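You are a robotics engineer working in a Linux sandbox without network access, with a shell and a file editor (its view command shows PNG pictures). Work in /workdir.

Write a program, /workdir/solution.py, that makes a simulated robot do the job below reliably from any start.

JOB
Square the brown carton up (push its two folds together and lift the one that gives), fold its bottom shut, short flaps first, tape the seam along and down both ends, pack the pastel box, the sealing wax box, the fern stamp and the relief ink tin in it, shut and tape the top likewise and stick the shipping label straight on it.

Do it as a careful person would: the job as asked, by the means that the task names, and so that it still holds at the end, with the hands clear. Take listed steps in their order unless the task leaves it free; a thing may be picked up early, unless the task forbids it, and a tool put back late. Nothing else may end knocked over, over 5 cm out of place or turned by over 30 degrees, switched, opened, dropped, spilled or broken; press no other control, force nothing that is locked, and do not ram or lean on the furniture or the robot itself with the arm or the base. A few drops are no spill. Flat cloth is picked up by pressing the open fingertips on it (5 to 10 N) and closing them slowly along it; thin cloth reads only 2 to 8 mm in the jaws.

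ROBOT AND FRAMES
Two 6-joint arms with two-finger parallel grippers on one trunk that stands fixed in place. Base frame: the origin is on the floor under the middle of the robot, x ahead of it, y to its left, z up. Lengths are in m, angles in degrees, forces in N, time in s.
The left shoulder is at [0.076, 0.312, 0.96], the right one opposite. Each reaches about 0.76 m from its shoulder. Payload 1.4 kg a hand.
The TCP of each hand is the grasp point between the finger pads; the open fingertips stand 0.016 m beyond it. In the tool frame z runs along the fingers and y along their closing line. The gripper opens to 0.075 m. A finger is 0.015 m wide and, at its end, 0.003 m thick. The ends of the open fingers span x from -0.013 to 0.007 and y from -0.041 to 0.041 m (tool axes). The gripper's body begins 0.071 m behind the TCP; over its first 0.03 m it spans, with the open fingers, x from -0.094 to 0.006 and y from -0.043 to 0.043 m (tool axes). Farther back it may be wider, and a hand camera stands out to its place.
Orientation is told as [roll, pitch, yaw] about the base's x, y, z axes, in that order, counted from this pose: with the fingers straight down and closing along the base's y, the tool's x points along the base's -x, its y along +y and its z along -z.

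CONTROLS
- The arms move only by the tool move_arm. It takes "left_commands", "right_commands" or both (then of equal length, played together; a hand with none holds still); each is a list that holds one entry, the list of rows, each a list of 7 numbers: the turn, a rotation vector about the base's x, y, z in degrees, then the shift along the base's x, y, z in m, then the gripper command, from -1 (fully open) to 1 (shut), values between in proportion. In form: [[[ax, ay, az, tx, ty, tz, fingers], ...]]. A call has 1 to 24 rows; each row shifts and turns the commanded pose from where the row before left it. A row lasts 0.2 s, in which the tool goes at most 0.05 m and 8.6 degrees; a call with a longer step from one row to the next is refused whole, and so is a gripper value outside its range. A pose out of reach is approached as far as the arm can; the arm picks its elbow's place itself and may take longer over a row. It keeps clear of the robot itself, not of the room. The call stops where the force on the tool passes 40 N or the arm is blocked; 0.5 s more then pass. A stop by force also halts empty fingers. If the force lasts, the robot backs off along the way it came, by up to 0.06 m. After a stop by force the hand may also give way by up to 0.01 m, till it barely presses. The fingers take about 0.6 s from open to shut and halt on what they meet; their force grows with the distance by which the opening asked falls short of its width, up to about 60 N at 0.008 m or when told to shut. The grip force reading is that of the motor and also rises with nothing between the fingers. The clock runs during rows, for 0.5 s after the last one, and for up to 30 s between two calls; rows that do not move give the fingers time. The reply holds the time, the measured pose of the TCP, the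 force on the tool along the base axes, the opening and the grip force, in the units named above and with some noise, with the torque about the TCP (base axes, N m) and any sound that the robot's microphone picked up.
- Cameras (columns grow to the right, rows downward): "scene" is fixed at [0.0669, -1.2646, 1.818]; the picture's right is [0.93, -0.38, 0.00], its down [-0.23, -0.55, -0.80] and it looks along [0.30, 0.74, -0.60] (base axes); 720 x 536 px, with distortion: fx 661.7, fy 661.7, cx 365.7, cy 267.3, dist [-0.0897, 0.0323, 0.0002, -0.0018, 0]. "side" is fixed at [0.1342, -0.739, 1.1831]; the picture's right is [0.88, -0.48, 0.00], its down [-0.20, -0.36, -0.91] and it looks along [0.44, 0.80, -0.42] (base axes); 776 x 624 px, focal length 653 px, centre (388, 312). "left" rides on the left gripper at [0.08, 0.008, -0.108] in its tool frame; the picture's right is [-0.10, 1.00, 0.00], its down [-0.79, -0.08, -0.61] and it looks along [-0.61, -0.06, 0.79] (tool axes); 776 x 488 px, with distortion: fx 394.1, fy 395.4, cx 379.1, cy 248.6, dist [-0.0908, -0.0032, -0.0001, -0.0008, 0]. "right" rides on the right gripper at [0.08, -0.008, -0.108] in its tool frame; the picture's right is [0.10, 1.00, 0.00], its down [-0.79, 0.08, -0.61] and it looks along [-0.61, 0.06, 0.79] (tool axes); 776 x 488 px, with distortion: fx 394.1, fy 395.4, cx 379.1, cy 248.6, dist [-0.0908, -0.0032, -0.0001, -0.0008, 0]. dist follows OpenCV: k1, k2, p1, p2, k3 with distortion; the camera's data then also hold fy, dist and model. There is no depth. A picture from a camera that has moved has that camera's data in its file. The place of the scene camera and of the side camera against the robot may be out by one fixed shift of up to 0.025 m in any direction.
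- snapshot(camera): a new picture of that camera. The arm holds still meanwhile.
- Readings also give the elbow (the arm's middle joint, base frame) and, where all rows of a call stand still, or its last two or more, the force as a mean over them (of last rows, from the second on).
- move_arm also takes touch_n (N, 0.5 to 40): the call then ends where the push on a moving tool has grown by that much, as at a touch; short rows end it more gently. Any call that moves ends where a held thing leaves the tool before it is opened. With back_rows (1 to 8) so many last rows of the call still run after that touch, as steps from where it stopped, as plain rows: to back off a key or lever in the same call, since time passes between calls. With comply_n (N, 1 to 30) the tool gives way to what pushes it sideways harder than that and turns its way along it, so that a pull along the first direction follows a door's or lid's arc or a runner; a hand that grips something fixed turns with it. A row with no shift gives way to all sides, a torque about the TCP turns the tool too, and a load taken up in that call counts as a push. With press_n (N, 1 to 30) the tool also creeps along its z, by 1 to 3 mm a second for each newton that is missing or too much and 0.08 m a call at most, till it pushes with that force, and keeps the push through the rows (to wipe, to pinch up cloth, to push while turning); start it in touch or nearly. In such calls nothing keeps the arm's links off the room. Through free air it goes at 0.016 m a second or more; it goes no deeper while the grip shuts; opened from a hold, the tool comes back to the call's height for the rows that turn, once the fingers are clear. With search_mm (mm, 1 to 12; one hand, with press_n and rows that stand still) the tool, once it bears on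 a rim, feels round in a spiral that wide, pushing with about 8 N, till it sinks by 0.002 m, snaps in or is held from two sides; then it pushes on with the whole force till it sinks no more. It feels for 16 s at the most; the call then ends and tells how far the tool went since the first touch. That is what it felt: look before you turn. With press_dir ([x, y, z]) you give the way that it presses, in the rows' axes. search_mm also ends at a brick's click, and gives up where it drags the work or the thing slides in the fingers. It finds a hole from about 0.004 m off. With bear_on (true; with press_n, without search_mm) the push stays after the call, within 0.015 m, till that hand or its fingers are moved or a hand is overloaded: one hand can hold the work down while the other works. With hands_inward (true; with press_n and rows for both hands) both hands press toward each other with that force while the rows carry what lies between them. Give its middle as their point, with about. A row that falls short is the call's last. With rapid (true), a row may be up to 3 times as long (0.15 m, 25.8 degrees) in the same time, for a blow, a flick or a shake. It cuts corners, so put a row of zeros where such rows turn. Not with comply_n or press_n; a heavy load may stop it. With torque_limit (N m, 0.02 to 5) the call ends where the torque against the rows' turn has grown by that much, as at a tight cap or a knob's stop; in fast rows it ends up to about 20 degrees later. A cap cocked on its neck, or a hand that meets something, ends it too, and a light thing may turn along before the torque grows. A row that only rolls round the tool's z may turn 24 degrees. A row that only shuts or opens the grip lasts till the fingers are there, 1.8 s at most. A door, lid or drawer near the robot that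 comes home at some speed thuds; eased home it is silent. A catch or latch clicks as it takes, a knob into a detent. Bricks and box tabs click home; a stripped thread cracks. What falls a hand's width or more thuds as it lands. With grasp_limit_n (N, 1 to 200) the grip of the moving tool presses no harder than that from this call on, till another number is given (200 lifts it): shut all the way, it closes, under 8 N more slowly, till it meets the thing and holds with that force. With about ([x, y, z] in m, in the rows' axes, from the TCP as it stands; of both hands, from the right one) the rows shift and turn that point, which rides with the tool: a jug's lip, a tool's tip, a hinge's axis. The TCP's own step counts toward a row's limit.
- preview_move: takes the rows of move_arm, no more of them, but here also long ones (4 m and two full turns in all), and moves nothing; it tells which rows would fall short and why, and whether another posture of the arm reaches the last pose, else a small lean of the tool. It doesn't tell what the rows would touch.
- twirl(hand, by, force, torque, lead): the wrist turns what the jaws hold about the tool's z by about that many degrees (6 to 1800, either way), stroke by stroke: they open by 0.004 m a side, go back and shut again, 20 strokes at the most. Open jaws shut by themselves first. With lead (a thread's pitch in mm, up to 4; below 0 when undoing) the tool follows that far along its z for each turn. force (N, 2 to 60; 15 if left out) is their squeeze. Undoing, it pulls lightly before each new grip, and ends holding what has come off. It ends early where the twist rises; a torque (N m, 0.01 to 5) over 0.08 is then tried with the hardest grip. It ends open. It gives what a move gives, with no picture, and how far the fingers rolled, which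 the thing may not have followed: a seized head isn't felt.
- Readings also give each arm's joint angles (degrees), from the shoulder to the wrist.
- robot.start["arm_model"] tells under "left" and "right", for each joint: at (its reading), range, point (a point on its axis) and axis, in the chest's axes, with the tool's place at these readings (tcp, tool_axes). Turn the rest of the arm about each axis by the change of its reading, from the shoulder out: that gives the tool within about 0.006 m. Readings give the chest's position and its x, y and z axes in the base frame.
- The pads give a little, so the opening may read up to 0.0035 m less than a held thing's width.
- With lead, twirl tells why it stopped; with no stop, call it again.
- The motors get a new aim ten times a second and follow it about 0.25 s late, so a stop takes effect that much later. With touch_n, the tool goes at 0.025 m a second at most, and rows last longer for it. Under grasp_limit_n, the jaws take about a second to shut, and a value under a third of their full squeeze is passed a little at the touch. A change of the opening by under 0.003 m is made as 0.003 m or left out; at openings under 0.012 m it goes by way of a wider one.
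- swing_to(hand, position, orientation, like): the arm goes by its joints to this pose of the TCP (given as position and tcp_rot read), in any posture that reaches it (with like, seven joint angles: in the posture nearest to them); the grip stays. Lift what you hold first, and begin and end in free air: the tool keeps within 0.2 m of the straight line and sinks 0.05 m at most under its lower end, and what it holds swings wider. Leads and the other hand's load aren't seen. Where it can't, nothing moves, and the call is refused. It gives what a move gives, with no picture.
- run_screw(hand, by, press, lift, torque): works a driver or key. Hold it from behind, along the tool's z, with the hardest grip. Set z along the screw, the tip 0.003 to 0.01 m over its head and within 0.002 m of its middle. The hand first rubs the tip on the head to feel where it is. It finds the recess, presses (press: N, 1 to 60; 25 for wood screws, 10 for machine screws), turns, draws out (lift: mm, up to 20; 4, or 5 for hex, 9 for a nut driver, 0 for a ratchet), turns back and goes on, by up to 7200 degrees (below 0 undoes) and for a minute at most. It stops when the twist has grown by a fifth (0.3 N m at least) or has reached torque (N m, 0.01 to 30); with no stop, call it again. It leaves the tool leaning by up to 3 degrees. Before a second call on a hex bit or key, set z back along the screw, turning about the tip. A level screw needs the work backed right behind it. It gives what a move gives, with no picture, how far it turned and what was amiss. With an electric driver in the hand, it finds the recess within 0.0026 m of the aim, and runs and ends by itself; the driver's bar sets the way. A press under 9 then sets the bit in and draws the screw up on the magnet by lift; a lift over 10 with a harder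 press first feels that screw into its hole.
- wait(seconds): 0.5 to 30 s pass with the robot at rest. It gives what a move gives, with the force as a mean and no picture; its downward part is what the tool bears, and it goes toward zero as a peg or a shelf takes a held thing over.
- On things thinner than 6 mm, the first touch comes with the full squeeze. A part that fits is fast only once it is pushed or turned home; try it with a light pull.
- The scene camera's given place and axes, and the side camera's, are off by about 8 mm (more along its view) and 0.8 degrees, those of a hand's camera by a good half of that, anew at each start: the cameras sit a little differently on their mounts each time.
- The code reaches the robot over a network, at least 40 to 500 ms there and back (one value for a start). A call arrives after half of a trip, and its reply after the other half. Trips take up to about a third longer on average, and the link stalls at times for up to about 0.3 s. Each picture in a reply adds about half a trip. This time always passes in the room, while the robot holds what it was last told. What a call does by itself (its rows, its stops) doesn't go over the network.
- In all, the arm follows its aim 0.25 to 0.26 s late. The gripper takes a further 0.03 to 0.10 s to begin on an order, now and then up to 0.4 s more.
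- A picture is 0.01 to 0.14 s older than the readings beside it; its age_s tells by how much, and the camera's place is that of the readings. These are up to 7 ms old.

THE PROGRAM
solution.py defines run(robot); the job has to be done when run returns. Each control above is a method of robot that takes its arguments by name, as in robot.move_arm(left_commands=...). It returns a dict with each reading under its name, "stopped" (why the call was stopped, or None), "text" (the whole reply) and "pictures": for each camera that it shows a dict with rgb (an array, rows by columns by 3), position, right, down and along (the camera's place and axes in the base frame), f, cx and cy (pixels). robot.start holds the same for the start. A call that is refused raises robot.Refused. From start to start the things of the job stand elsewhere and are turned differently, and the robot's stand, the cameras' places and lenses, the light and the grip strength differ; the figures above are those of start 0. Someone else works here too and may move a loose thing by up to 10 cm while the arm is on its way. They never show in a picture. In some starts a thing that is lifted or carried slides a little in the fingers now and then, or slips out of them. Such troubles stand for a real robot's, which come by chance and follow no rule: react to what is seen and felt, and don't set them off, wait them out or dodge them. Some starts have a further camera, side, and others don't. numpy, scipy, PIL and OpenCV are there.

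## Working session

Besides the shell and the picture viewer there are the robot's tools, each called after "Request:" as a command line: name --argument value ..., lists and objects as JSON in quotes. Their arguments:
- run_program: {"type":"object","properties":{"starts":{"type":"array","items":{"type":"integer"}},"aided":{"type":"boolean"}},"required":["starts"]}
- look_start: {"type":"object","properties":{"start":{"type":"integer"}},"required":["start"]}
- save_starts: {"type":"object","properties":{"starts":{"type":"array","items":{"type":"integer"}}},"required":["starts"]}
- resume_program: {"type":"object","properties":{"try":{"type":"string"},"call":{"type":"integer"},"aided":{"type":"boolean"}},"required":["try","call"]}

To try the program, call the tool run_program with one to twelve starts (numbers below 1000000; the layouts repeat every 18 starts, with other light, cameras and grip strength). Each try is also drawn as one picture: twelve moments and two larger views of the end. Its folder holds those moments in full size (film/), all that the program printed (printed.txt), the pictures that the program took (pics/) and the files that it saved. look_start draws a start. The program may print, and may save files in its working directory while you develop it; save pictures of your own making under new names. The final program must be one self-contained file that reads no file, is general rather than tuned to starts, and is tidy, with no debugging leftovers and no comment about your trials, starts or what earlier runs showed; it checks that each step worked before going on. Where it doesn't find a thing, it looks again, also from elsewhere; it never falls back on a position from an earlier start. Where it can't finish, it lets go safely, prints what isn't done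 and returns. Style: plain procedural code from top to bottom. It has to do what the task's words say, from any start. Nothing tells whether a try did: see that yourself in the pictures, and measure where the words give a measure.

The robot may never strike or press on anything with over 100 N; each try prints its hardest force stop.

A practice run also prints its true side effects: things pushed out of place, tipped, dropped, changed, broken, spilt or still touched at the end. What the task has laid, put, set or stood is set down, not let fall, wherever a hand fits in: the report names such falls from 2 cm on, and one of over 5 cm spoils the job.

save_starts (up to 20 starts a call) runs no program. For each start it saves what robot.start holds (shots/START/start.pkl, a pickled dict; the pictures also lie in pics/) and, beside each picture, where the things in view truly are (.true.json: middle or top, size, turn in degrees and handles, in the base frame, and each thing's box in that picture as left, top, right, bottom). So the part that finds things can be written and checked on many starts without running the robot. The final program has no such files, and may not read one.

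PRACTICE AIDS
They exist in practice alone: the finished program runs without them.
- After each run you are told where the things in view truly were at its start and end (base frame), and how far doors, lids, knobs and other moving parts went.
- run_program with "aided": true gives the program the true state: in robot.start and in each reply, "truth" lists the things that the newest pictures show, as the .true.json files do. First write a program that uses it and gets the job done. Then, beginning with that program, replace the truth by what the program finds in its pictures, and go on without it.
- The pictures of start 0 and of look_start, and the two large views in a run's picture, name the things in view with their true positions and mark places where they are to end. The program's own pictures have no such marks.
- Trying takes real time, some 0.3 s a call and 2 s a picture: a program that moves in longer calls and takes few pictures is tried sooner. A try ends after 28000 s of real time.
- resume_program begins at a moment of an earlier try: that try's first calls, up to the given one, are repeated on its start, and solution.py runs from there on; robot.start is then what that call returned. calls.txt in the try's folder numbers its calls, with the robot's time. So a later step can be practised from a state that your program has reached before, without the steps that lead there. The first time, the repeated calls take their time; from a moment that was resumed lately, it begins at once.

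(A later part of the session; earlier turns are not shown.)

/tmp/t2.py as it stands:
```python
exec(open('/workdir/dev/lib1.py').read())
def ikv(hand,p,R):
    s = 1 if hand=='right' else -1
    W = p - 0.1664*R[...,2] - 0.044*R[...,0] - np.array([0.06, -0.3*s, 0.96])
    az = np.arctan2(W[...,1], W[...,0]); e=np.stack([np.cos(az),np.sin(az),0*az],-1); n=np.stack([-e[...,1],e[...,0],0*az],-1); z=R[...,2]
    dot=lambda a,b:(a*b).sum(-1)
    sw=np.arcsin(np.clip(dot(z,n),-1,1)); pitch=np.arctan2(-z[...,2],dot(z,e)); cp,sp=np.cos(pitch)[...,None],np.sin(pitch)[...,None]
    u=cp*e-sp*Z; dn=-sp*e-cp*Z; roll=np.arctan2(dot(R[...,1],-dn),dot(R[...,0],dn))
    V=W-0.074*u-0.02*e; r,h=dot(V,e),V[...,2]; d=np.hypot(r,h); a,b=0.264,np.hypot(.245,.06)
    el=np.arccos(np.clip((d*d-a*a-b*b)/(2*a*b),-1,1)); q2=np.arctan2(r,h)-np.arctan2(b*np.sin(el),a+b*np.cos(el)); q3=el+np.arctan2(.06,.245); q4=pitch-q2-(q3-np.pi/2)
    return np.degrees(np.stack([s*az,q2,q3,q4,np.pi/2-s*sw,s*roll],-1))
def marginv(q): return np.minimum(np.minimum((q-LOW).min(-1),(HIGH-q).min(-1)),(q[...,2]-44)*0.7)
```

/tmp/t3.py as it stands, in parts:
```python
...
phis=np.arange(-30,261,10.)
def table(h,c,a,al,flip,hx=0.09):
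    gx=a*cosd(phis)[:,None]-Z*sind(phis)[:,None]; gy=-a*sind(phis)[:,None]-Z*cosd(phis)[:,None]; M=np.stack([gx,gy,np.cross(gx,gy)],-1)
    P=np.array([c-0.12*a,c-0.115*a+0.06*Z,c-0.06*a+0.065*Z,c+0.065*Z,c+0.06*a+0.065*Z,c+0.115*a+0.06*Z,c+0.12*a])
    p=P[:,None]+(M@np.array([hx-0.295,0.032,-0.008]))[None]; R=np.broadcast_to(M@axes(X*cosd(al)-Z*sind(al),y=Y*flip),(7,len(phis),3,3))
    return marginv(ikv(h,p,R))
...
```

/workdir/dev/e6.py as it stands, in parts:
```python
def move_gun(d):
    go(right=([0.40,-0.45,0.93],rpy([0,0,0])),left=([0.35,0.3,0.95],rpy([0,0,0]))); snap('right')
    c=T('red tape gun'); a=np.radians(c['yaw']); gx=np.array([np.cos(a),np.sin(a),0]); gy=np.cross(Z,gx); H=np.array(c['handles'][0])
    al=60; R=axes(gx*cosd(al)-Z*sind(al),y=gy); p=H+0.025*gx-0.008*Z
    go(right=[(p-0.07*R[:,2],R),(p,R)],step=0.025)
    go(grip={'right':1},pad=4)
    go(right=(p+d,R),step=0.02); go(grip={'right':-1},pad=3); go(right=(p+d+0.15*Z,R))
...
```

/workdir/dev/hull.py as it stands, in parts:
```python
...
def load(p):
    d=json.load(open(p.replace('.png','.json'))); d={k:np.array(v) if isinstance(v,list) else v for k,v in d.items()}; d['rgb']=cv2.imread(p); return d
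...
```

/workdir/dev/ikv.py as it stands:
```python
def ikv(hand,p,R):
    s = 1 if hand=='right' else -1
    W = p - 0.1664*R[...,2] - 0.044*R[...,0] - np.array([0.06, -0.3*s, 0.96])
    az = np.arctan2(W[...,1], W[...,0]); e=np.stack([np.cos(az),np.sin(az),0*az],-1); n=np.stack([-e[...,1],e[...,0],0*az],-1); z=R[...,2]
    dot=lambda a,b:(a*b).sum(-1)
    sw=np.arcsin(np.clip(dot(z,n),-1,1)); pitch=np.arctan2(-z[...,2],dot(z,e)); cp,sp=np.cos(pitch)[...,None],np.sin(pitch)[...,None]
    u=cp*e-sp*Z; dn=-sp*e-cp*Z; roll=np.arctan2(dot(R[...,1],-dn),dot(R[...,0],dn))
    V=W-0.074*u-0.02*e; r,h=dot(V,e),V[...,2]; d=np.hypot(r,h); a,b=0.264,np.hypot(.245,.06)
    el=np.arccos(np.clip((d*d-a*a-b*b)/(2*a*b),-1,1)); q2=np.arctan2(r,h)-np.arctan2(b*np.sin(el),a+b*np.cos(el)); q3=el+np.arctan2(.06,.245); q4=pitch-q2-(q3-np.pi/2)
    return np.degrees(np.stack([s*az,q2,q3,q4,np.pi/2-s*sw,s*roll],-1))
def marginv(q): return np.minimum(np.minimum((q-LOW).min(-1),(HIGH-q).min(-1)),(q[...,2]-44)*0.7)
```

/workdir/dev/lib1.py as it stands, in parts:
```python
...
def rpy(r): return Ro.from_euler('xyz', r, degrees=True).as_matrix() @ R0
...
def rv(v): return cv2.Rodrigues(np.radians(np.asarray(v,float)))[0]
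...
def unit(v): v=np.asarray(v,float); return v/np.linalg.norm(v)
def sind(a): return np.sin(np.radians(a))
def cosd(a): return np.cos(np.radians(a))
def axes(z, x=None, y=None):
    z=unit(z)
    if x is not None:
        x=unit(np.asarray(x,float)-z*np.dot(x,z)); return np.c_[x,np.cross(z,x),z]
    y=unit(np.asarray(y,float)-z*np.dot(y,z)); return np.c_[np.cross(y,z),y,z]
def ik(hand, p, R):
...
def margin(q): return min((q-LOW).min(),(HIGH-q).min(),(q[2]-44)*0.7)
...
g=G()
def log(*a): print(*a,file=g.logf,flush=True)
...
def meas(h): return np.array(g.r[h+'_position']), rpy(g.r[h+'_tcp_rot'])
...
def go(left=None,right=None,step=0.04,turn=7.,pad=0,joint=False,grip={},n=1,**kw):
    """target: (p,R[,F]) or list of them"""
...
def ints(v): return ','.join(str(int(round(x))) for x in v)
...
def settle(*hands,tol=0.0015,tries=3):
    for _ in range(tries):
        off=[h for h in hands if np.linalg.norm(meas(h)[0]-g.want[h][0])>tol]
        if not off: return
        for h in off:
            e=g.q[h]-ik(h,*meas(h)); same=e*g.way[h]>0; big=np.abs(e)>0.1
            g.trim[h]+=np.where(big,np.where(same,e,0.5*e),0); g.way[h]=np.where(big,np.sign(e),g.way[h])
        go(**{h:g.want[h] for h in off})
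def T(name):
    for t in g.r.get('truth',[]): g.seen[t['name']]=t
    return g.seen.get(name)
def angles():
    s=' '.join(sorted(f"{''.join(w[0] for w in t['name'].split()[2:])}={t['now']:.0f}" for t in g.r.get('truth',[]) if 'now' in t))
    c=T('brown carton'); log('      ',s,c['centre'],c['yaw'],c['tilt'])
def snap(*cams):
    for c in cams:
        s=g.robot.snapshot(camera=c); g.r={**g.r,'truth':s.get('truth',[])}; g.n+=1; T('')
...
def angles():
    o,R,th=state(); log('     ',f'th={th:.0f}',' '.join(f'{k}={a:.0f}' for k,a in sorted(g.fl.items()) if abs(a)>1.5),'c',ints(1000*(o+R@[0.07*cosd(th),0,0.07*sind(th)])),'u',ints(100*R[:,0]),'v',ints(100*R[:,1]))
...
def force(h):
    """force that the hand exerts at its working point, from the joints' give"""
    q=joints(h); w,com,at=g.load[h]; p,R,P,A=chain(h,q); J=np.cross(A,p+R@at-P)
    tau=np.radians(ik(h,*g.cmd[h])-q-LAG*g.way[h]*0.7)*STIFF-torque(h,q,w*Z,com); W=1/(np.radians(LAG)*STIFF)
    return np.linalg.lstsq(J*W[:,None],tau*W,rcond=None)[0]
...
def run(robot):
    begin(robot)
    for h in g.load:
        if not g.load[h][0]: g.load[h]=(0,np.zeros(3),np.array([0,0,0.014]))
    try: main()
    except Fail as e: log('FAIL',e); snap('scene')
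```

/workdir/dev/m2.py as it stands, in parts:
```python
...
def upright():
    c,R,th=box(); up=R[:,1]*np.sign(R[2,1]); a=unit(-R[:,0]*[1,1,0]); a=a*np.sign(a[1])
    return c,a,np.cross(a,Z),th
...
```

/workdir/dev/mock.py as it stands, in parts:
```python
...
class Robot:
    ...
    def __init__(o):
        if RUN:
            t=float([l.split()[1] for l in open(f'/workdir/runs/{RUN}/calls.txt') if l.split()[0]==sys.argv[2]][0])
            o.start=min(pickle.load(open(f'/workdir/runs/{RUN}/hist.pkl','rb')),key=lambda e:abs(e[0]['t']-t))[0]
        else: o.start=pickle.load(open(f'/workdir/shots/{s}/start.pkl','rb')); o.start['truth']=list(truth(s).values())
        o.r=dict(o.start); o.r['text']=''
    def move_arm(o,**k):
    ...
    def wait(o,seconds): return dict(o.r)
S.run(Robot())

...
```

View /workdir/view/layouts.jpg

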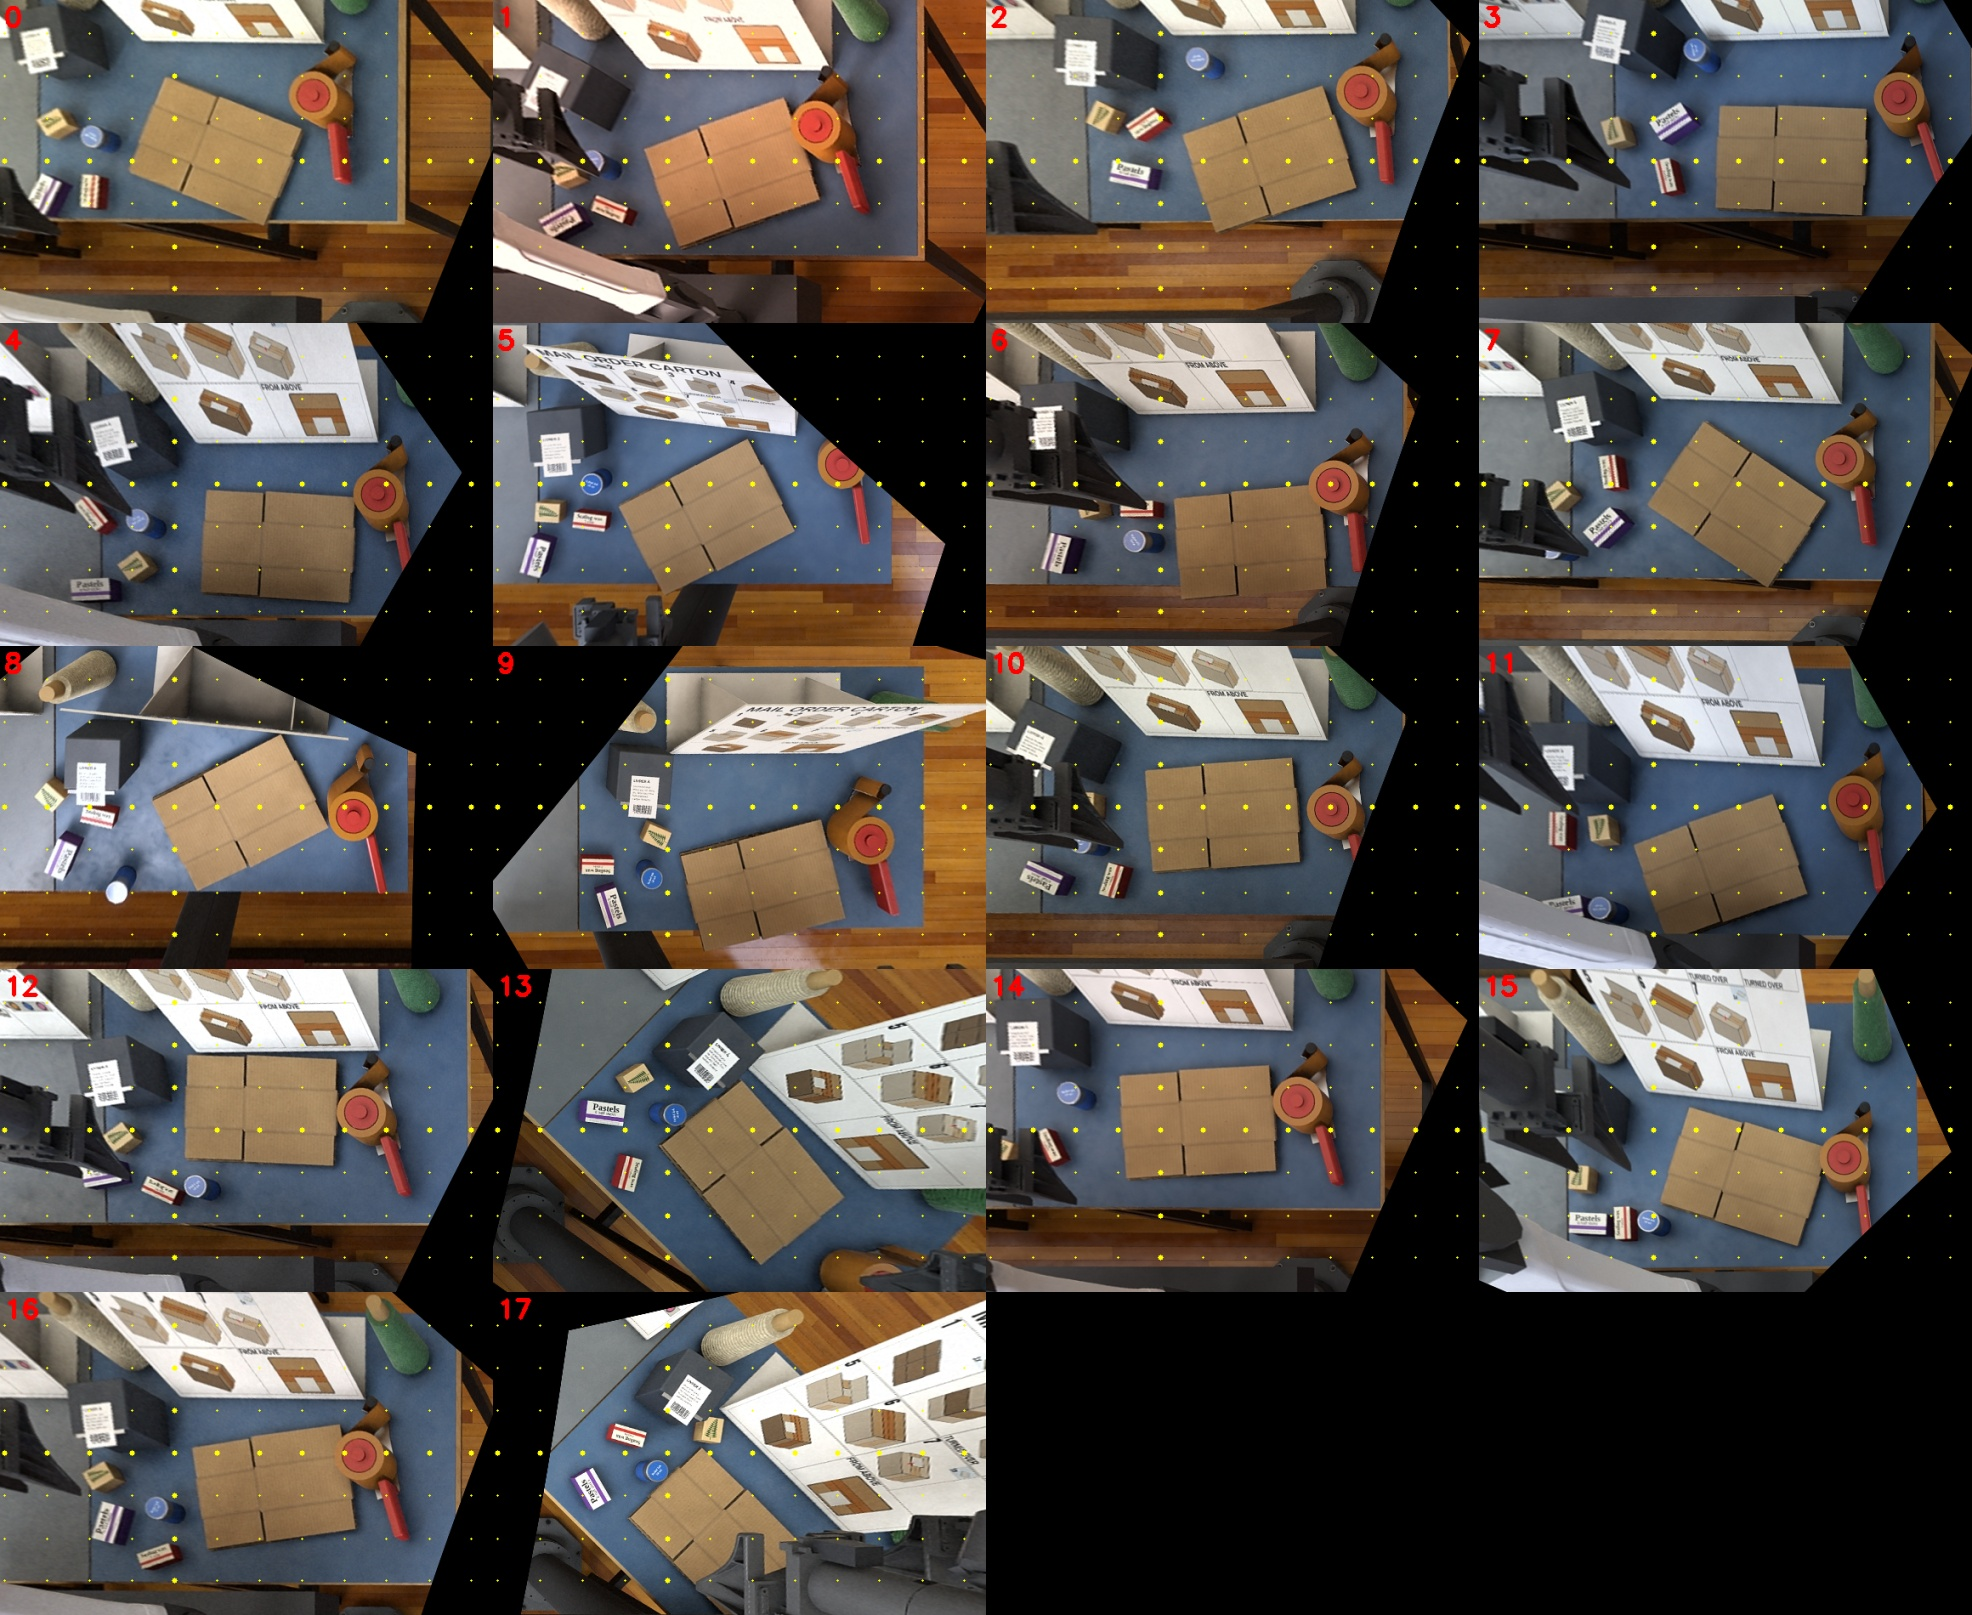

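```bash
cd /workdir; python3 - <<'E'
s=open('/tmp/t3.py').read().split('res=[]\n')[0]
exec(s)
print('pickup flipped: rows gun yaw, cols al')
for hx,hy in ((0.52,-0.39),(0.43,-0.43),(0.43,-0.53),(0.37,-0.47),(0.45,-0.6),(0.35,-0.6)):
    print((hx,hy),end=' ')
    for yaw in (10,25,40,55,70):
        gx=rv(Z*yaw)@X; gy=np.cross(Z,gx)
        print(yaw,[int(min(margin(ik('right',np.array([hx,hy,z]),axes(gx*cosd(al)-Z*sind(al),y=-gy))) for z in (0.74,0.80))) for al in (45,60,75,90)],end=' ')
    print()
sel=(phis>=20)&(phis<=150)
print('     ',phis[sel].astype(int))
for cx,cy,psi in ((.48,-.034,-17),(.46,-.06,-5),(.46,-.1,5),(.40,-.06,-5)):
  for al in (45,60,75):
   for zc in (0.841,):
    m=table('right',np.array([cx,cy,zc]),rv(Z*psi)@Y,al,-1); print((cx,cy,psi),al,zc)
    for i in (0,3,5): print('     ',np.clip(m[i][sel],-9,99).astype(int))
E
```

```text
pickup flipped: rows gun yaw, cols al
(0.52, -0.39) 10 [-39, -37, -37, -38] 25 [-21, -19, -19, -22] 40 [-1, 0, -2, -6] 55 [20, 17, 13, 9] 70 [14, 19, 20, 19] 
(0.43, -0.43) 10 [-26, -24, -26, -29] 25 [-6, -5, -8, -12] 40 [15, 12, 8, 3] 55 [37, 30, 24, 18] 70 [26, 33, 36, 33] 
(0.43, -0.53) 10 [-12, -10, -12, -15] 25 [8, 7, 4, 0] 40 [30, 25, 20, 15] 55 [17, 24, 26, 27] 70 [-4, 11, 19, 24] 
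(0.37, -0.47) 10 [-11, -10, -13, -18] 25 [11, 8, 3, -2] 40 [33, 26, 20, 13] 55 [39, 43, 35, 28] 70 [23, 34, 40, 43] 
(0.45, -0.6) 10 [-7, -5, -7, -10] 25 [13, 12, 9, 5] 40 [12, 15, 15, 12] 55 [-21, -4, 3, 7] 70 [-21, -21, -21, 2] 
(0.35, -0.6) 10 [8, 7, 4, 0] 25 [30, 25, 20, 14] 40 [23, 29, 31, 30] 55 [6, 18, 24, 29] 70 [-21, 4, 17, 27] 
      [ 20  30  40  50  60  70  80  90 100 110 120 130 140 150]
(0.48, -0.034, -17) 45 0.841
      [20 23 29 37 46 51 43 34 22  7 -9 -9 -9 -9]
      [19 28 40 53 43 30 15 -9 -9 -9 -9 -9 -9 -9]
      [27 36 49 45 31 12 -9 -9 -9 -9 -9 -9 -9 -9]
(0.48, -0.034, -17) 60 0.841
      [-1 10 15 23 32 42 53 46 37 26 14 -5 -9 -9]
      [10 18 29 42 52 41 29 13 -9 -9 -9 -9 -9 -9]
      [22 30 42 51 39 24  2 -9 -9 -9 -9 -9 -9 -9]
(0.48, -0.034, -17) 75 0.841
      [-9  0  4 11 20 29 38 39 31 25 20 15 11  8]
      [ 6 12 22 33 45 41 35 29 19  3 -9 -9 -9 -9]
      [13 28 38 42 37 32 20  0 -9 -9 -9 -9 -9 -9]
(0.46, -0.06, -5) 45 0.841
      [17 26 36 47 51 47 42 37 31 23 14  1 -9 -9]
      [33 40 49 50 42 33 22  9 -9 -9 -9 -9 -9 -9]
      [31 38 49 47 36 23  4 -9 -9 -9 -9 -9 -9 -9]
(0.46, -0.06, -5) 60 0.841
      [22 31 32 36 40 46 52 50 45 40 34 26 19 12]
      [21 27 35 44 53 45 37 27 16  2 -9 -9 -9 -9]
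      [22 29 38 50 46 35 22  5 -9 -9 -9 -9 -9 -9]
(0.46, -0.06, -5) 75 0.841
      [-4 12 19 22 26 30 36 41 47 41 33 27 21 17]
      [10 17 24 32 41 50 49 42 35 27 20 12  3 -4]
      [10 23 31 41 52 45 36 25 12 -7 -9 -9 -9 -9]
(0.46, -0.1, 5) 45 0.841
      [12 20 29 37 37 37 37 35 34 31 28 25 20 13]
      [21 29 38 40 35 30 24 17  8 -5 -9 -9 -9 -9]
      [36 43 52 45 37 27 16  0 -9 -9 -9 -9 -9 -9]
(0.46, -0.1, 5) 60 0.841
      [19 25 32 40 50 51 50 49 48 46 45 36 28 20]
      [33 39 47 53 49 44 39 34 28 22 16  9  1 -9]
      [28 34 41 50 49 41 32 22 11 -7 -9 -9 -9 -9]
(0.46, -0.1, 5) 75 0.841
      [15 27 39 39 39 40 41 42 44 46 47 42 35 30]
      [17 30 33 38 44 50 52 48 44 40 36 30 24 20]
      [11 25 30 38 46 52 45 38 31 23 15  5 -4 -9]
(0.4, -0.06, -5) 45 0.841
      [13 22 32 43 47 52 50 45 38 31 20  7 -9 -9]
      [21 29 38 49 49 40 30 19  3 -9 -9 -9 -9 -9]
      [17 26 38 52 44 31 15 -9 -9 -9 -9 -9 -9 -9]
(0.4, -0.06, -5) 60 0.841
      [21 21 23 26 31 37 43 50 49 38 29 22 17 12]
      [ 9 16 25 35 46 51 43 33 23 10 -9 -9 -9 -9]
      [ 9 17 28 41 52 41 29 13 -9 -9 -9 -9 -9 -9]
(0.4, -0.06, -5) 75 0.841
      [-9  8  8 12 17 22 28 33 39 34 26 20 15 11]
      [ 0  5 14 23 33 43 45 37 30 24 19 14  8  0]
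      [ 4 11 21 32 44 40 33 28 18  2 -9 -9 -9 -9]
```

```bash
cd /workdir
cat > dev/m4.py <<'E'
def gunlying():
    c=T('red tape gun'); gx=rv(Z*c['yaw'])@X; H=np.array(c['handles'][0]); log('gun',c)
    return H-0.06*gx,np.c_[gx,np.cross(Z,gx),Z]
NOLOAD=(0,np.zeros(3),np.array([0,0,0.014]))
ROLLER=np.array([0.295,-0.032,0]); HUB=np.array([0.19,0.025,0])
def grasp(o,M,al,flip,hx):
    Rg=axes(X*cosd(al)-Z*sind(al),y=flip*Y); pg=np.array([hx,0,-0.004]); p=o+M@pg; R=M@Rg
    go(right=(p+0.07*Z,R),grip={'right':-0.6},joint=True); settle('right',tol=0.003)
    go(right=(p,R),step=0.015); settle('right',tol=0.002)
    go(grip={'right':1},n=5)
    g.m['gun']=(pg,Rg); g.load['right']=(4.5,Rg.T@([0.175,0.015,0]-pg),Rg.T@(ROLLER-pg))
def held(o,M): pg,Rg=g.m['gun']; return o+M@pg,M@Rg
def release():
    g.load['right']=NOLOAD; go(right=g.want['right'],n=3); go(grip={'right':-0.6},n=4); go(right=(g.want['right'][0]+0.08*Z,None),step=0.02)
def takegun():
    go(right=([0.40,-0.40,0.93],rpy([0,-15,0])),grip={'right':-0.6},joint=True); snap('right')
    o,M=gunlying(); grasp(o,M,70,1,0.085)
    M1=rv(Z*52); o1=o+M@HUB-M1@HUB-0.03*X
    go(right=[held(o+0.02*Z,M),held(o1+0.02*Z,M1),held(o1,M1)],step=0.015,turn=5); release(); snap('right')
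    o,M=gunlying(); grasp(o,M,70,-1,0.10)
    go(right=held(o+0.12*Z,M),step=0.02)
def gunpose(P,a,phi,F=(0,0,0)):
    gx=a*cosd(phi)-Z*sind(phi); gy=-a*sind(phi)-Z*cosd(phi); M=np.c_[gx,gy,np.cross(gx,gy)]
    return (*held(P-M@ROLLER,M),np.array(F,float))
def hold(s,x,F=0,up=0):
    c,a,f,th=upright(); R=rv(Z*(30 if s>0 else 0))@axes(-Z*cosd(52)-s*a*sind(52),x=s*a-Z*5); return c+(0.0525+up)*Z+x*a-R@[0.007,0,0.016],R,-F*Z
def rol():
    c,a,f,th=upright(); p,R=meas('right'); d=p+R@g.load['right'][2]-c; log('      roller',ints(1000*np.array([d@a,d@f,d[2]])),'F',ints(np.array([a,f,Z])@force('right')),[t for t in g.r.get('truth',[]) if 'tape' in t['name'] and 'gun' not in t['name']]); angles()
E
cat > dev/e22.py <<'E'
def main():
    go(right=[hold(-1,-0.014,0,0.015),hold(-1,-0.07,0,0.015),hold(-1,-0.07,8)],n=2)
    go(left=[hold(1,0.075,0,0.015),hold(1,0.0,0,0.015),hold(1,0.0,10)],n=2); angles()
    go(right=[hold(-1,-0.07,0,0.01),hold(-1,-0.16,0,0.08)],n=2); angles()
    takegun(); c,a,f,th=upright()
    go(right=gunpose(c-0.2*a+0.03*Z,a,50),joint=True); settle('right'); rol(); snap('side')
    go(right=gunpose(c-0.135*a,a,50),step=0.01); settle('right'); rol(); snap('side','scene'); log(T('red tape gun'))
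E
cat dev/lib1.py dev/m2.py dev/m3.py dev/m4.py dev/e22.py > solution.py; cat > /tmp/p.py <<'E'
s=open('/workdir/dev/mock.py').read()
if 'red tape gun' not in s:
    s=s.replace("        o.r=dict(o.start)","        o.start['truth']=list(o.start['truth'])+[dict(name='red tape gun',yaw=10,handles=[[0.52,-0.39,0.749]])]\n        o.r=dict(o.start)")
    open('/workdir/dev/mock.py','w').write(s)
E
python3 /tmp/p.py; python3 dev/mock.py 035_start0 88; tail -3 /tmp/mock_start0/log.txt
```

```text
   WARN ('right', array([-17.,  68.,  45.,  58.,  68., -68.]))
   WARN ('right', array([-17.,  71.,  48.,  54.,  71., -68.]))
   WARN ('right', array([-17.,  71.,  48.,  54.,  71., -68.]))
   WARN ('right', array([-17.,  65.,  37.,  70.,  71., -68.]))
FAIL reach
 calls 104
t157.3 R 598,-420,786 e29,21,41/12 F-4,-4,-3 w44.0
   WARN ('right', array([-17.,  65.,  37.,  70.,  71., -68.]))
FAIL reach
```

```bash
cd /workdir; sed -i 's/grasp(o,M,70,1,0.085)/grasp(o,M,55,1,0.08)/; s/-0.03\*X$/-0.07*X/' dev/m4.py
python3 - <<'E'
s=open('/workdir/dev/mock.py').read()
s=s.replace("S.run(Robot())","S.settle=lambda *a,**k:None\nS.run(Robot())")
open('/workdir/dev/mock.py','w').write(s)
E
cat dev/lib1.py dev/m2.py dev/m3.py dev/m4.py dev/e22.py > solution.py; python3 dev/mock.py 035_start0 88; tail -3 /tmp/mock_start0/log.txt
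```

```text
   WARN ('right', array([-14.,  37., 100.,  23.,  83., 158.]))
FAIL reach
 calls 102
gun {'name': 'red tape gun', 'yaw': 10, 'handles': [[0.52, -0.39, 0.749]]}
   WARN ('right', array([-14.,  37., 100.,  23.,  83., 158.]))
FAIL reach
```

Request:
resume_program --try "035_start0" --call 88 --aided true

```text
start 0: the program crashed; ended at 169 s after 5 calls; force stops 0; side effects: order carton back bottom is still touched; order carton front bottom is still touched; picture: runs/036_start0/film.png
truly, at the start (base frame, m): brown carton middle [0.54, -0.063, 0.722], turned -111.0 degrees; pastel box middle [0.405, 0.252, 0.731], turned -26.0 degrees; brown carton inside top [0.498, -0.047, 0.793], turned -111.0 degrees; sealing wax box middle [0.414, 0.148, 0.73], turned -4.0 degrees; fern stamp middle [0.572, 0.229, 0.732], turned -149.0 degrees; relief ink tin middle [0.535, 0.124, 0.737], turned 62.0 degrees; shipping label middle [0.703, 0.185, 0.795], turned -78.0 degrees; brown carton back bottom flap middle [0.409, -0.163, 0.731], turned to 0.0 degrees (shut 90.0, open 0.0); brown carton front bottom flap middle [0.459, -0.032, 0.722], turned to 0.0 degrees (shut 90.0, open 0.0); brown carton right bottom flap middle [0.4, -0.197, 0.724], turned to -0.0 degrees (shut 90.0, open 0.0); brown carton left bottom flap middle [0.476, -0.001, 0.728], turned to 0.0 degrees (shut 90.0, open 0.0); brown carton back wall middle [0.489, -0.194, 0.731], turned to 178.0 degrees (shut 90.0, open 0.0); brown carton right wall middle [0.477, -0.227, 0.724], turned to 2.0 degrees (shut 90.0, open 0.0); brown carton left wall middle [0.553, -0.031, 0.728], turned to 2.0 degrees (shut 90.0, open 0.0); brown carton back top flap middle [0.57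, -0.225, 0.731], turned to 0.0 degrees (shut 90.0, open 0.0); brown carton right top flap middle [0.554, -0.256, 0.724], turned to -0.0 degrees (shut 90.0, open 0.0)
truly, at the end (base frame, m): brown carton middle [0.413, -0.013, 0.841], turned -107.0 degrees; pastel box middle [0.405, 0.252, 0.731], turned -26.0 degrees; brown carton inside top [0.481, -0.035, 0.886], turned -107.0 degrees; sealing wax box middle [0.414, 0.148, 0.73], turned -4.0 degrees; relief ink tin middle [0.551, 0.148, 0.737], turned 62.0 degrees; shipping label middle [0.703, 0.185, 0.795], turned -78.0 degrees; brown carton back bottom flap middle [0.516, -0.046, 0.892], turned to 90.3 degrees (shut 90.0, open 0.0); brown carton front bottom flap middle [0.447, -0.024, 0.892], turned to 90.3 degrees (shut 90.0, open 0.0); brown carton left bottom flap middle [0.502, 0.033, 0.888], turned to 90.0 degrees (shut 90.0, open 0.0); brown carton right bottom flap middle [0.46, -0.103, 0.888], turned to 90.0 degrees (shut 90.0, open 0.0); brown carton back wall middle [0.55, -0.056, 0.841], turned to 90.4 degrees (shut 90.0, open 0.0); brown carton left wall middle [0.513, 0.067, 0.841], turned to 89.6 degrees (shut 90.0, open 0.0); brown carton right wall middle [0.45, -0.137, 0.841], turned to 89.6 degrees (shut 90.0, open 0.0); brown carton back top flap middle [0.548, -0.056, 0.755], turned to 2.5 degrees (shut 90.0, open 0.0); brown carton front top flap middle [0.414, -0.014, 0.755], turned to 2.7 degrees (shut 90.0, open 0.0); brown carton left top flap middle [0.513, 0.067, 0.759], turned to 0.0 degrees (shut 90.0, open 0.0)
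truly, parts that move: brown carton back bottom flap turns from 90 (shut) to 0 (open) degrees: 0 at the start, -2.3 to 90.3 on the way, 90.3 at the end; brown carton front bottom flap turns from 90 (shut) to 0 (open) degrees: 0 at the start, -1.4 to 90.3 on the way, 90.3 at the end; brown carton right bottom flap turns from 90 (shut) to 0 (open) degrees: -0 at the start, -0 to 139 on the way, 90 at the end; brown carton left bottom flap turns from 90 (shut) to 0 (open) degrees: 0 at the start, 0 to 142.1 on the way, 90 at the end; brown carton back wall turns from 90 (shut) to 0 (open) degrees: 178 at the start, 90 to 178 on the way, 90.4 at the end; brown carton right wall turns from 90 (shut) to 0 (open) degrees: 2 at the start, 2 to 90 on the way, 89.6 at the end; brown carton left wall turns from 90 (shut) to 0 (open) degrees: 2 at the start, 2 to 90 on the way, 89.6 at the end; brown carton back top flap turns from 90 (shut) to 0 (open) degrees: 0 at the start, 0 to 7.8 on the way, 2.5 at the end
Traceback (most recent call last):
  File "solution.py", line 205, in run
    try: main()
         ~~~~^^
  File "solution.py", line 395, in main
    takegun(); c,a,f,th=upright()
    ~~~~~~~^^
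  File "solution.py", line 379, in takegun
    o,M=gunlying(); grasp(o,M,55,1,0.08)
        ~~~~~~~~^^
  File "solution.py", line 364, in gunlying
    c=T('red tape gun'); gx=rv(Z*c['yaw'])@X; H=np.array(c['handles'][0]); log('gun',c)
                                 ~^^^^^^^
TypeError: 'NoneType' object is not subscriptable
```

```bash
cd /workdir; dev/lg | cut -c1-330; dev/pics "" 0.7 3
```

```text
/workdir/runs/036_start0
resumed /workdir/runs/035_start0/hist.pkl 157.3 157.3
t159.7 R e-1,-2,-5/1 F0,0,-7
t162.3 L e4,0,3/1 F0,0,-10 th=90 bb=90 bt=2 fb=90 ft=3 lb=90 rb=90 c 481,-35,841 u -29,-96,0
t164.3 R e-1,0,-2/0 F-1,-1,2 th=90 bb=90 bt=2 fb=90 ft=3 lb=90 rb=90 c 481,-35,841 u -29,-96,0
t167.9 R e-2,0,-4/1 F0,0,3
```

View /workdir/view/b.jpg

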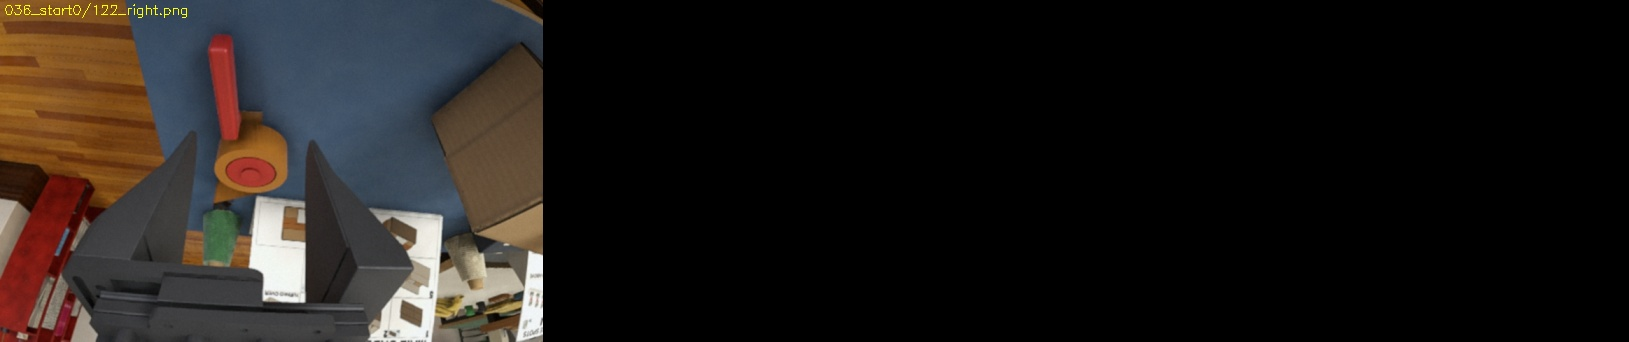

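```bash
cd /workdir; python3 - <<'E'
s=open('dev/m4.py').read()
s=s.replace("go(right=([0.40,-0.40,0.93],rpy([0,-15,0])),grip={'right':-0.6},joint=True); snap('right')","lookgun()")
s=s.replace("release(); snap('right')","release(); lookgun()")
s=s.replace("def takegun():","def lookgun():\n    go(right=([0.45,-0.43,0.86],rv(-35*Z)@rpy([0,-5,0])),grip={'right':-0.6},joint=True); snap('right'); log([t['name'] for t in g.r['truth']])\ndef takegun():")
open('dev/m4.py','w').write(s)
E
cat > dev/e22.py <<'E'
def main():
    takegun(); snap('side'); c,a,f,th=upright()
    go(right=gunpose(c-0.2*a+0.03*Z,a,50),joint=True); settle('right'); rol(); snap('side')
    go(right=gunpose(c-0.135*a,a,50),step=0.01); settle('right'); rol(); snap('side','scene'); log(T('red tape gun'))
E
cat dev/lib1.py dev/m2.py dev/m3.py dev/m4.py dev/e22.py > solution.py; tail -3 runs/036_start0/calls.txt
```

```text
91 164.3 s move_arm
92 167.9 s move_arm
93 168.4 s snapshot
```

Request:
resume_program --try "036_start0" --call 92 --aided true

```text
start 0: the program ran to its end; ended at 225 s after 31 calls; force stops 0; side effects: order carton back bottom is still touched; order carton front bottom is still touched; order gun is still touched; picture: runs/037_start0/film.png
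truly, at the start (base frame, m): brown carton middle [0.54, -0.063, 0.722], turned -111.0 degrees; pastel box middle [0.405, 0.252, 0.731], turned -26.0 degrees; brown carton inside top [0.498, -0.047, 0.793], turned -111.0 degrees; sealing wax box middle [0.414, 0.148, 0.73], turned -4.0 degrees; fern stamp middle [0.572, 0.229, 0.732], turned -149.0 degrees; relief ink tin middle [0.535, 0.124, 0.737], turned 62.0 degrees; shipping label middle [0.703, 0.185, 0.795], turned -78.0 degrees; brown carton back bottom flap middle [0.409, -0.163, 0.731], turned to 0.0 degrees (shut 90.0, open 0.0); brown carton front bottom flap middle [0.459, -0.032, 0.722], turned to 0.0 degrees (shut 90.0, open 0.0); brown carton right bottom flap middle [0.4, -0.197, 0.724], turned to -0.0 degrees (shut 90.0, open 0.0); brown carton left bottom flap middle [0.476, -0.001, 0.728], turned to 0.0 degrees (shut 90.0, open 0.0); brown carton back wall middle [0.489, -0.194, 0.731], turned to 178.0 degrees (shut 90.0, open 0.0); brown carton right wall middle [0.477, -0.227, 0.724], turned to 2.0 degrees (shut 90.0, open 0.0); brown carton left wall middle [0.553, -0.031, 0.728], turned to 2.0 degrees (shut 90.0, open 0.0); brown carton back top flap middle [0.57, -0.225, 0.731], turned to 0.0 degrees (shut 90.0, open 0.0); brown carton right top flap middle [0.554, -0.256, 0.724], turned to -0.0 degrees (shut 90.0, open 0.0)
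truly, at the end (base frame, m): brown carton middle [0.413, -0.013, 0.841], turned -107.0 degrees; pastel box middle [0.405, 0.252, 0.731], turned -26.0 degrees; brown carton inside top [0.481, -0.035, 0.886], turned -107.0 degrees; sealing wax box middle [0.414, 0.148, 0.73], turned -4.0 degrees; shipping label middle [0.703, 0.185, 0.795], turned -78.0 degrees; brown carton back bottom flap middle [0.516, -0.046, 0.892], turned to 90.3 degrees (shut 90.0, open 0.0); brown carton front bottom flap middle [0.447, -0.024, 0.892], turned to 90.3 degrees (shut 90.0, open 0.0); brown carton left bottom flap middle [0.502, 0.033, 0.888], turned to 90.0 degrees (shut 90.0, open 0.0); red tape gun middle [0.4, -0.286, 0.931], turned 68.0 degrees; brown carton right bottom flap middle [0.46, -0.103, 0.888], turned to 90.0 degrees (shut 90.0, open 0.0); brown carton back wall middle [0.55, -0.056, 0.841], turned to 90.4 degrees (shut 90.0, open 0.0); brown carton left wall middle [0.513, 0.067, 0.841], turned to 89.6 degrees (shut 90.0, open 0.0); brown carton right wall middle [0.45, -0.137, 0.841], turned to 89.6 degrees (shut 90.0, open 0.0); brown carton back top flap middle [0.548, -0.056, 0.755], turned to 2.4 degrees (shut 90.0, open 0.0); brown carton front top flap middle [0.414, -0.014, 0.755], turned to 2.4 degrees (shut 90.0, open 0.0); brown carton right top flap middle [0.45, -0.137, 0.759], turned to -0.0 degrees (shut 90.0, open 0.0)
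truly, parts that move: brown carton back bottom flap turns from 90 (shut) to 0 (open) degrees: 0 at the start, 0 to 90.3 on the way, 90.3 at the end; brown carton front bottom flap turns from 90 (shut) to 0 (open) degrees: 0 at the start, 0 to 90.3 on the way, 90.3 at the end; brown carton right bottom flap turns from 90 (shut) to 0 (open) degrees: -0 at the start, -0 to 90 on the way, 90 at the end; brown carton left bottom flap turns from 90 (shut) to 0 (open) degrees: 0 at the start, 0 to 90 on the way, 90 at the end; brown carton back wall turns from 90 (shut) to 0 (open) degrees: 178 at the start, 90 to 178 on the way, 90.4 at the end; brown carton right wall turns from 90 (shut) to 0 (open) degrees: 2 at the start, 2 to 90 on the way, 89.6 at the end; brown carton left wall turns from 90 (shut) to 0 (open) degrees: 2 at the start, 2 to 90 on the way, 89.6 at the end; brown carton back top flap turns from 90 (shut) to 0 (open) degrees: 0 at the start, 0 to 2.7 on the way, 2.4 at the end
```

```bash
cd /workdir; dev/lg | cut -c1-330; dev/pics "" 0.7 3
```

```text
/workdir/runs/037_start0
resumed /workdir/runs/036_start0/hist.pkl 167.9 167.9
t170.2 R e-1,2,-2/1 F0,0,1['brown carton', 'pastel box', 'brown carton inside', 'sealing wax box', 'shipping label', 'brown carton back bottom flap', 'brown carton front bottom flap', 'brown carton left bottom flap', 'brown carton right bottom flap', 'brown carton back wall', 'brown carton left wall', 'brown carton right wall', 
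t173.6 R e-1,0,-3/1 F0,0,1
t174.9 R e0,0,0/0 F0,0,1
t176.9 R e-1,-1,-2/0 F0,0,0
t179.7 R e-1,0,-2/1 F0,0,-1
t183.5 R e2,2,7/1 F1,0,-1
t185.1 R e2,2,6/1 F0,0,-3
t187.1 R e-1,2,-2/1 F0,0,-1
t188.9 R e0,1,-3/1 F-1,0,0
t192.7 R e-1,2,-2/1 F0,0,1['brown carton', 'pastel box', 'brown carton inside', 'sealing wax box', 'shipping label', 'brown carton back bottom flap', 'brown carton front bottom flap', 'brown carton left bottom flap', 'brown carton right bottom flap', 'brown carton back wall', 'brown carton left wall', 'brown carton right wall', 
t197.3 R e1,-1,0/0 F0,0,0
t199.4 R e-1,-1,-1/0 F0,0,-1
t200.7 R e-2,1,-2/1 F0,0,0
t201.9 R e2,2,1/1 F0,0,0
t203.1 R e-2,1,0/0 F0,0,0
t205.5 R e-2,1,1/1 F0,0,0
t207.9 R e0,1,-1/0 F-1,0,0
t212.9 R e2,1,3/1 F0,0,0
t214.1 R e-1,-1,1/1 F0,0,0
t215.3 R e0,0,-3/1 F1,0,-1
t216.5 R e0,0,2/1 F-1,0,0 roller -201,2,32 F 0,0,0 [] th=90 bb=90 bt=2 fb=90 ft=2 lb=90 rb=90 c 481,-35,841 u -29,-96,0
t219.8 R e1,1,-1/0 F0,0,0
t221.0 R e-1,-2,0/0 F2,1,-2
t222.3 R e-1,0,-3/1 F1,1,-1
t223.6 R e0,2,7/2 F-1,-1,1 roller -132,2,8 F -1,-1,1 [] th=90 bb=90 bt=2 fb=90 ft=2 lb=90 rb=90 c 481,-35,841 u -29,-96,0{'name': 'red tape gun', 'centre': [0.4, -0.286, 0.93], 'size': [0.307, 0.125, 0.058], 'yaw': 68.0, 'tilt': 94, 'foot_top_z': [0.77, 1.091], 'handles': [[0.381, -0.328, 1.014]]}
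```

View /workdir/view/b.jpg

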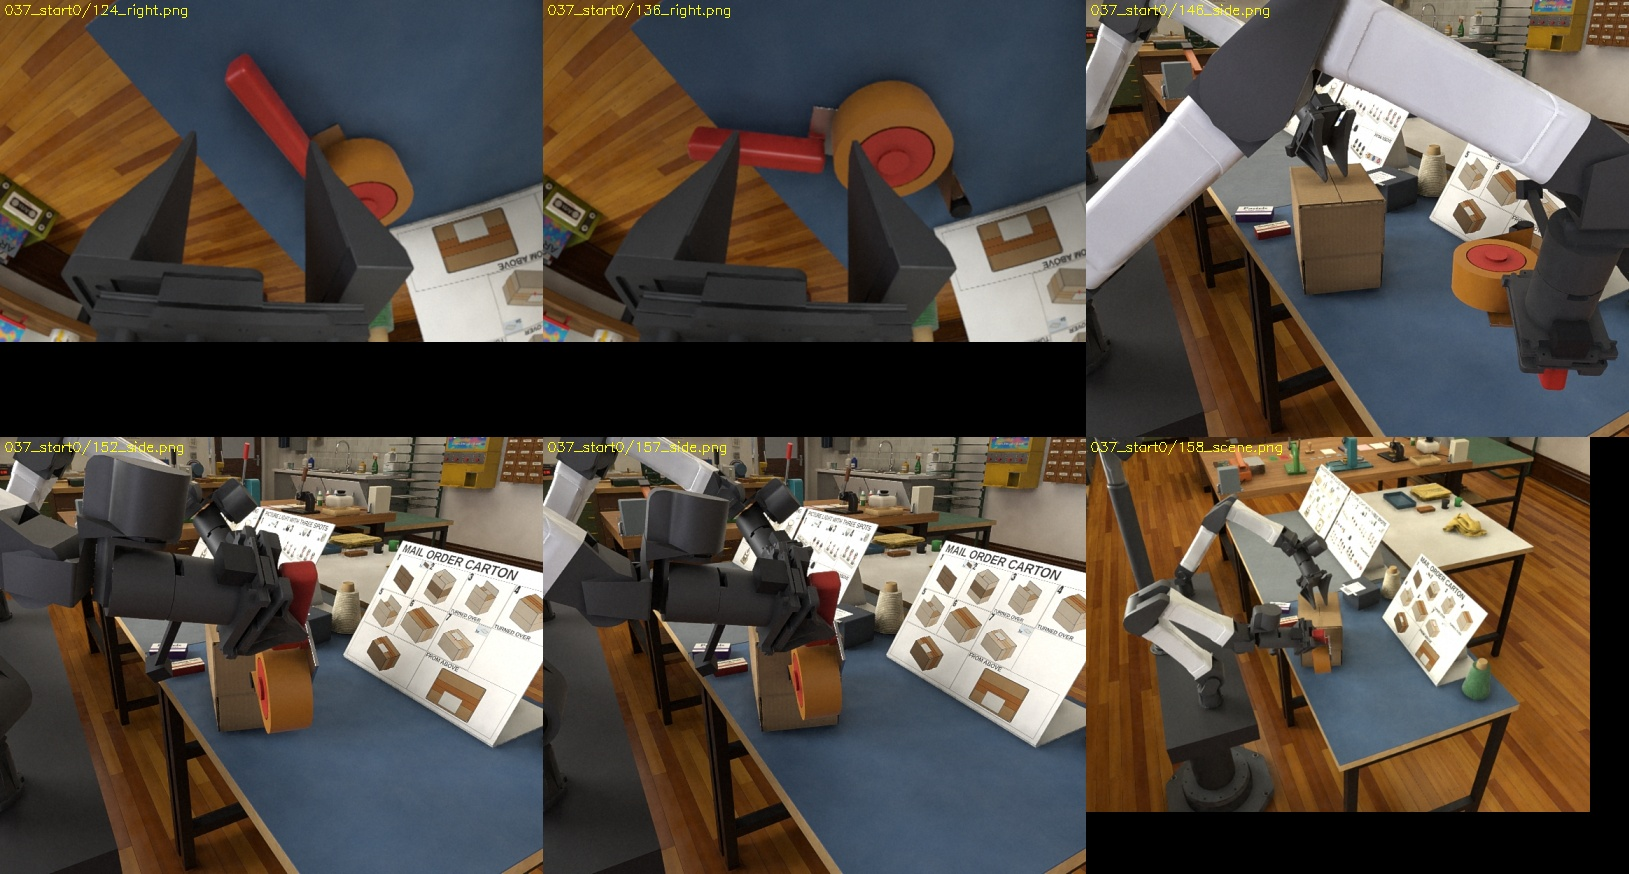

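```bash
cd /workdir; tail -4 runs/037_start0/calls.txt; cat >> dev/m4.py <<'E'
def trueroller():
    t=[t for t in g.r.get('truth',[]) if t['name']=='red tape gun']
    if not t or 'handles' not in t[0]: return None
    c,a,f,th=upright(); H=np.array(t[0]['handles'][0]); d=unit(np.array(t[0]['centre'])-H); n=unit(np.cross(d,np.cross(-f,d)))
    gx=rv(-n*10.5)@d; P=H+0.235*gx-0.032*np.cross(n,gx)-c
    return ints(1000*np.array([P@a,P@f,P[2]])),round(np.degrees(np.arctan2(-gx[2],gx@a)))
def rol():
    c,a,f,th=upright(); p,R=meas('right'); d=p+R@g.load['right'][2]-c; log('      roller',ints(1000*np.array([d@a,d@f,d[2]])),trueroller(),'F',ints(np.array([a,f,Z])@force('right')),[t for t in g.r.get('truth',[]) if 'tape' in t['name'] and 'gun' not in t['name']] or ''); angles()
E
cat > dev/e23.py <<'E'
def main():
    c,a,f,th=upright(); snap('scene')
    go(right=gunpose(c-0.118*a,a,50,3*a),step=0.004); rol()
    go(right=gunpose(c-0.118*a,a,50,5*a),n=3); rol()
    for z in (0.015,0.03,0.045):
        go(right=gunpose(c-0.118*a+z*Z,a,50,4*a),step=0.004); rol()
    snap('left','scene')
    for d in (20,45,70,90):
        n=a*cosd(d)-Z*sind(d); phi=50+d/6
        go(right=gunpose(c-0.1055*a+0.0525*Z-0.0125*n,a,phi,4*n),step=0.003); rol()
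    snap('left','scene')
    for x in (-0.09,-0.07,-0.05):
        go(right=gunpose(c+x*a+0.065*Z,a,65,-6*Z),step=0.005); rol()
    snap('left','side','scene')
E
cat dev/lib1.py dev/m2.py dev/m3.py dev/m4.py dev/e23.py > solution.py
```

```text
120 222.3 s move_arm
121 223.6 s move_arm
122 224.1 s snapshot
123 224.9 s snapshot
```

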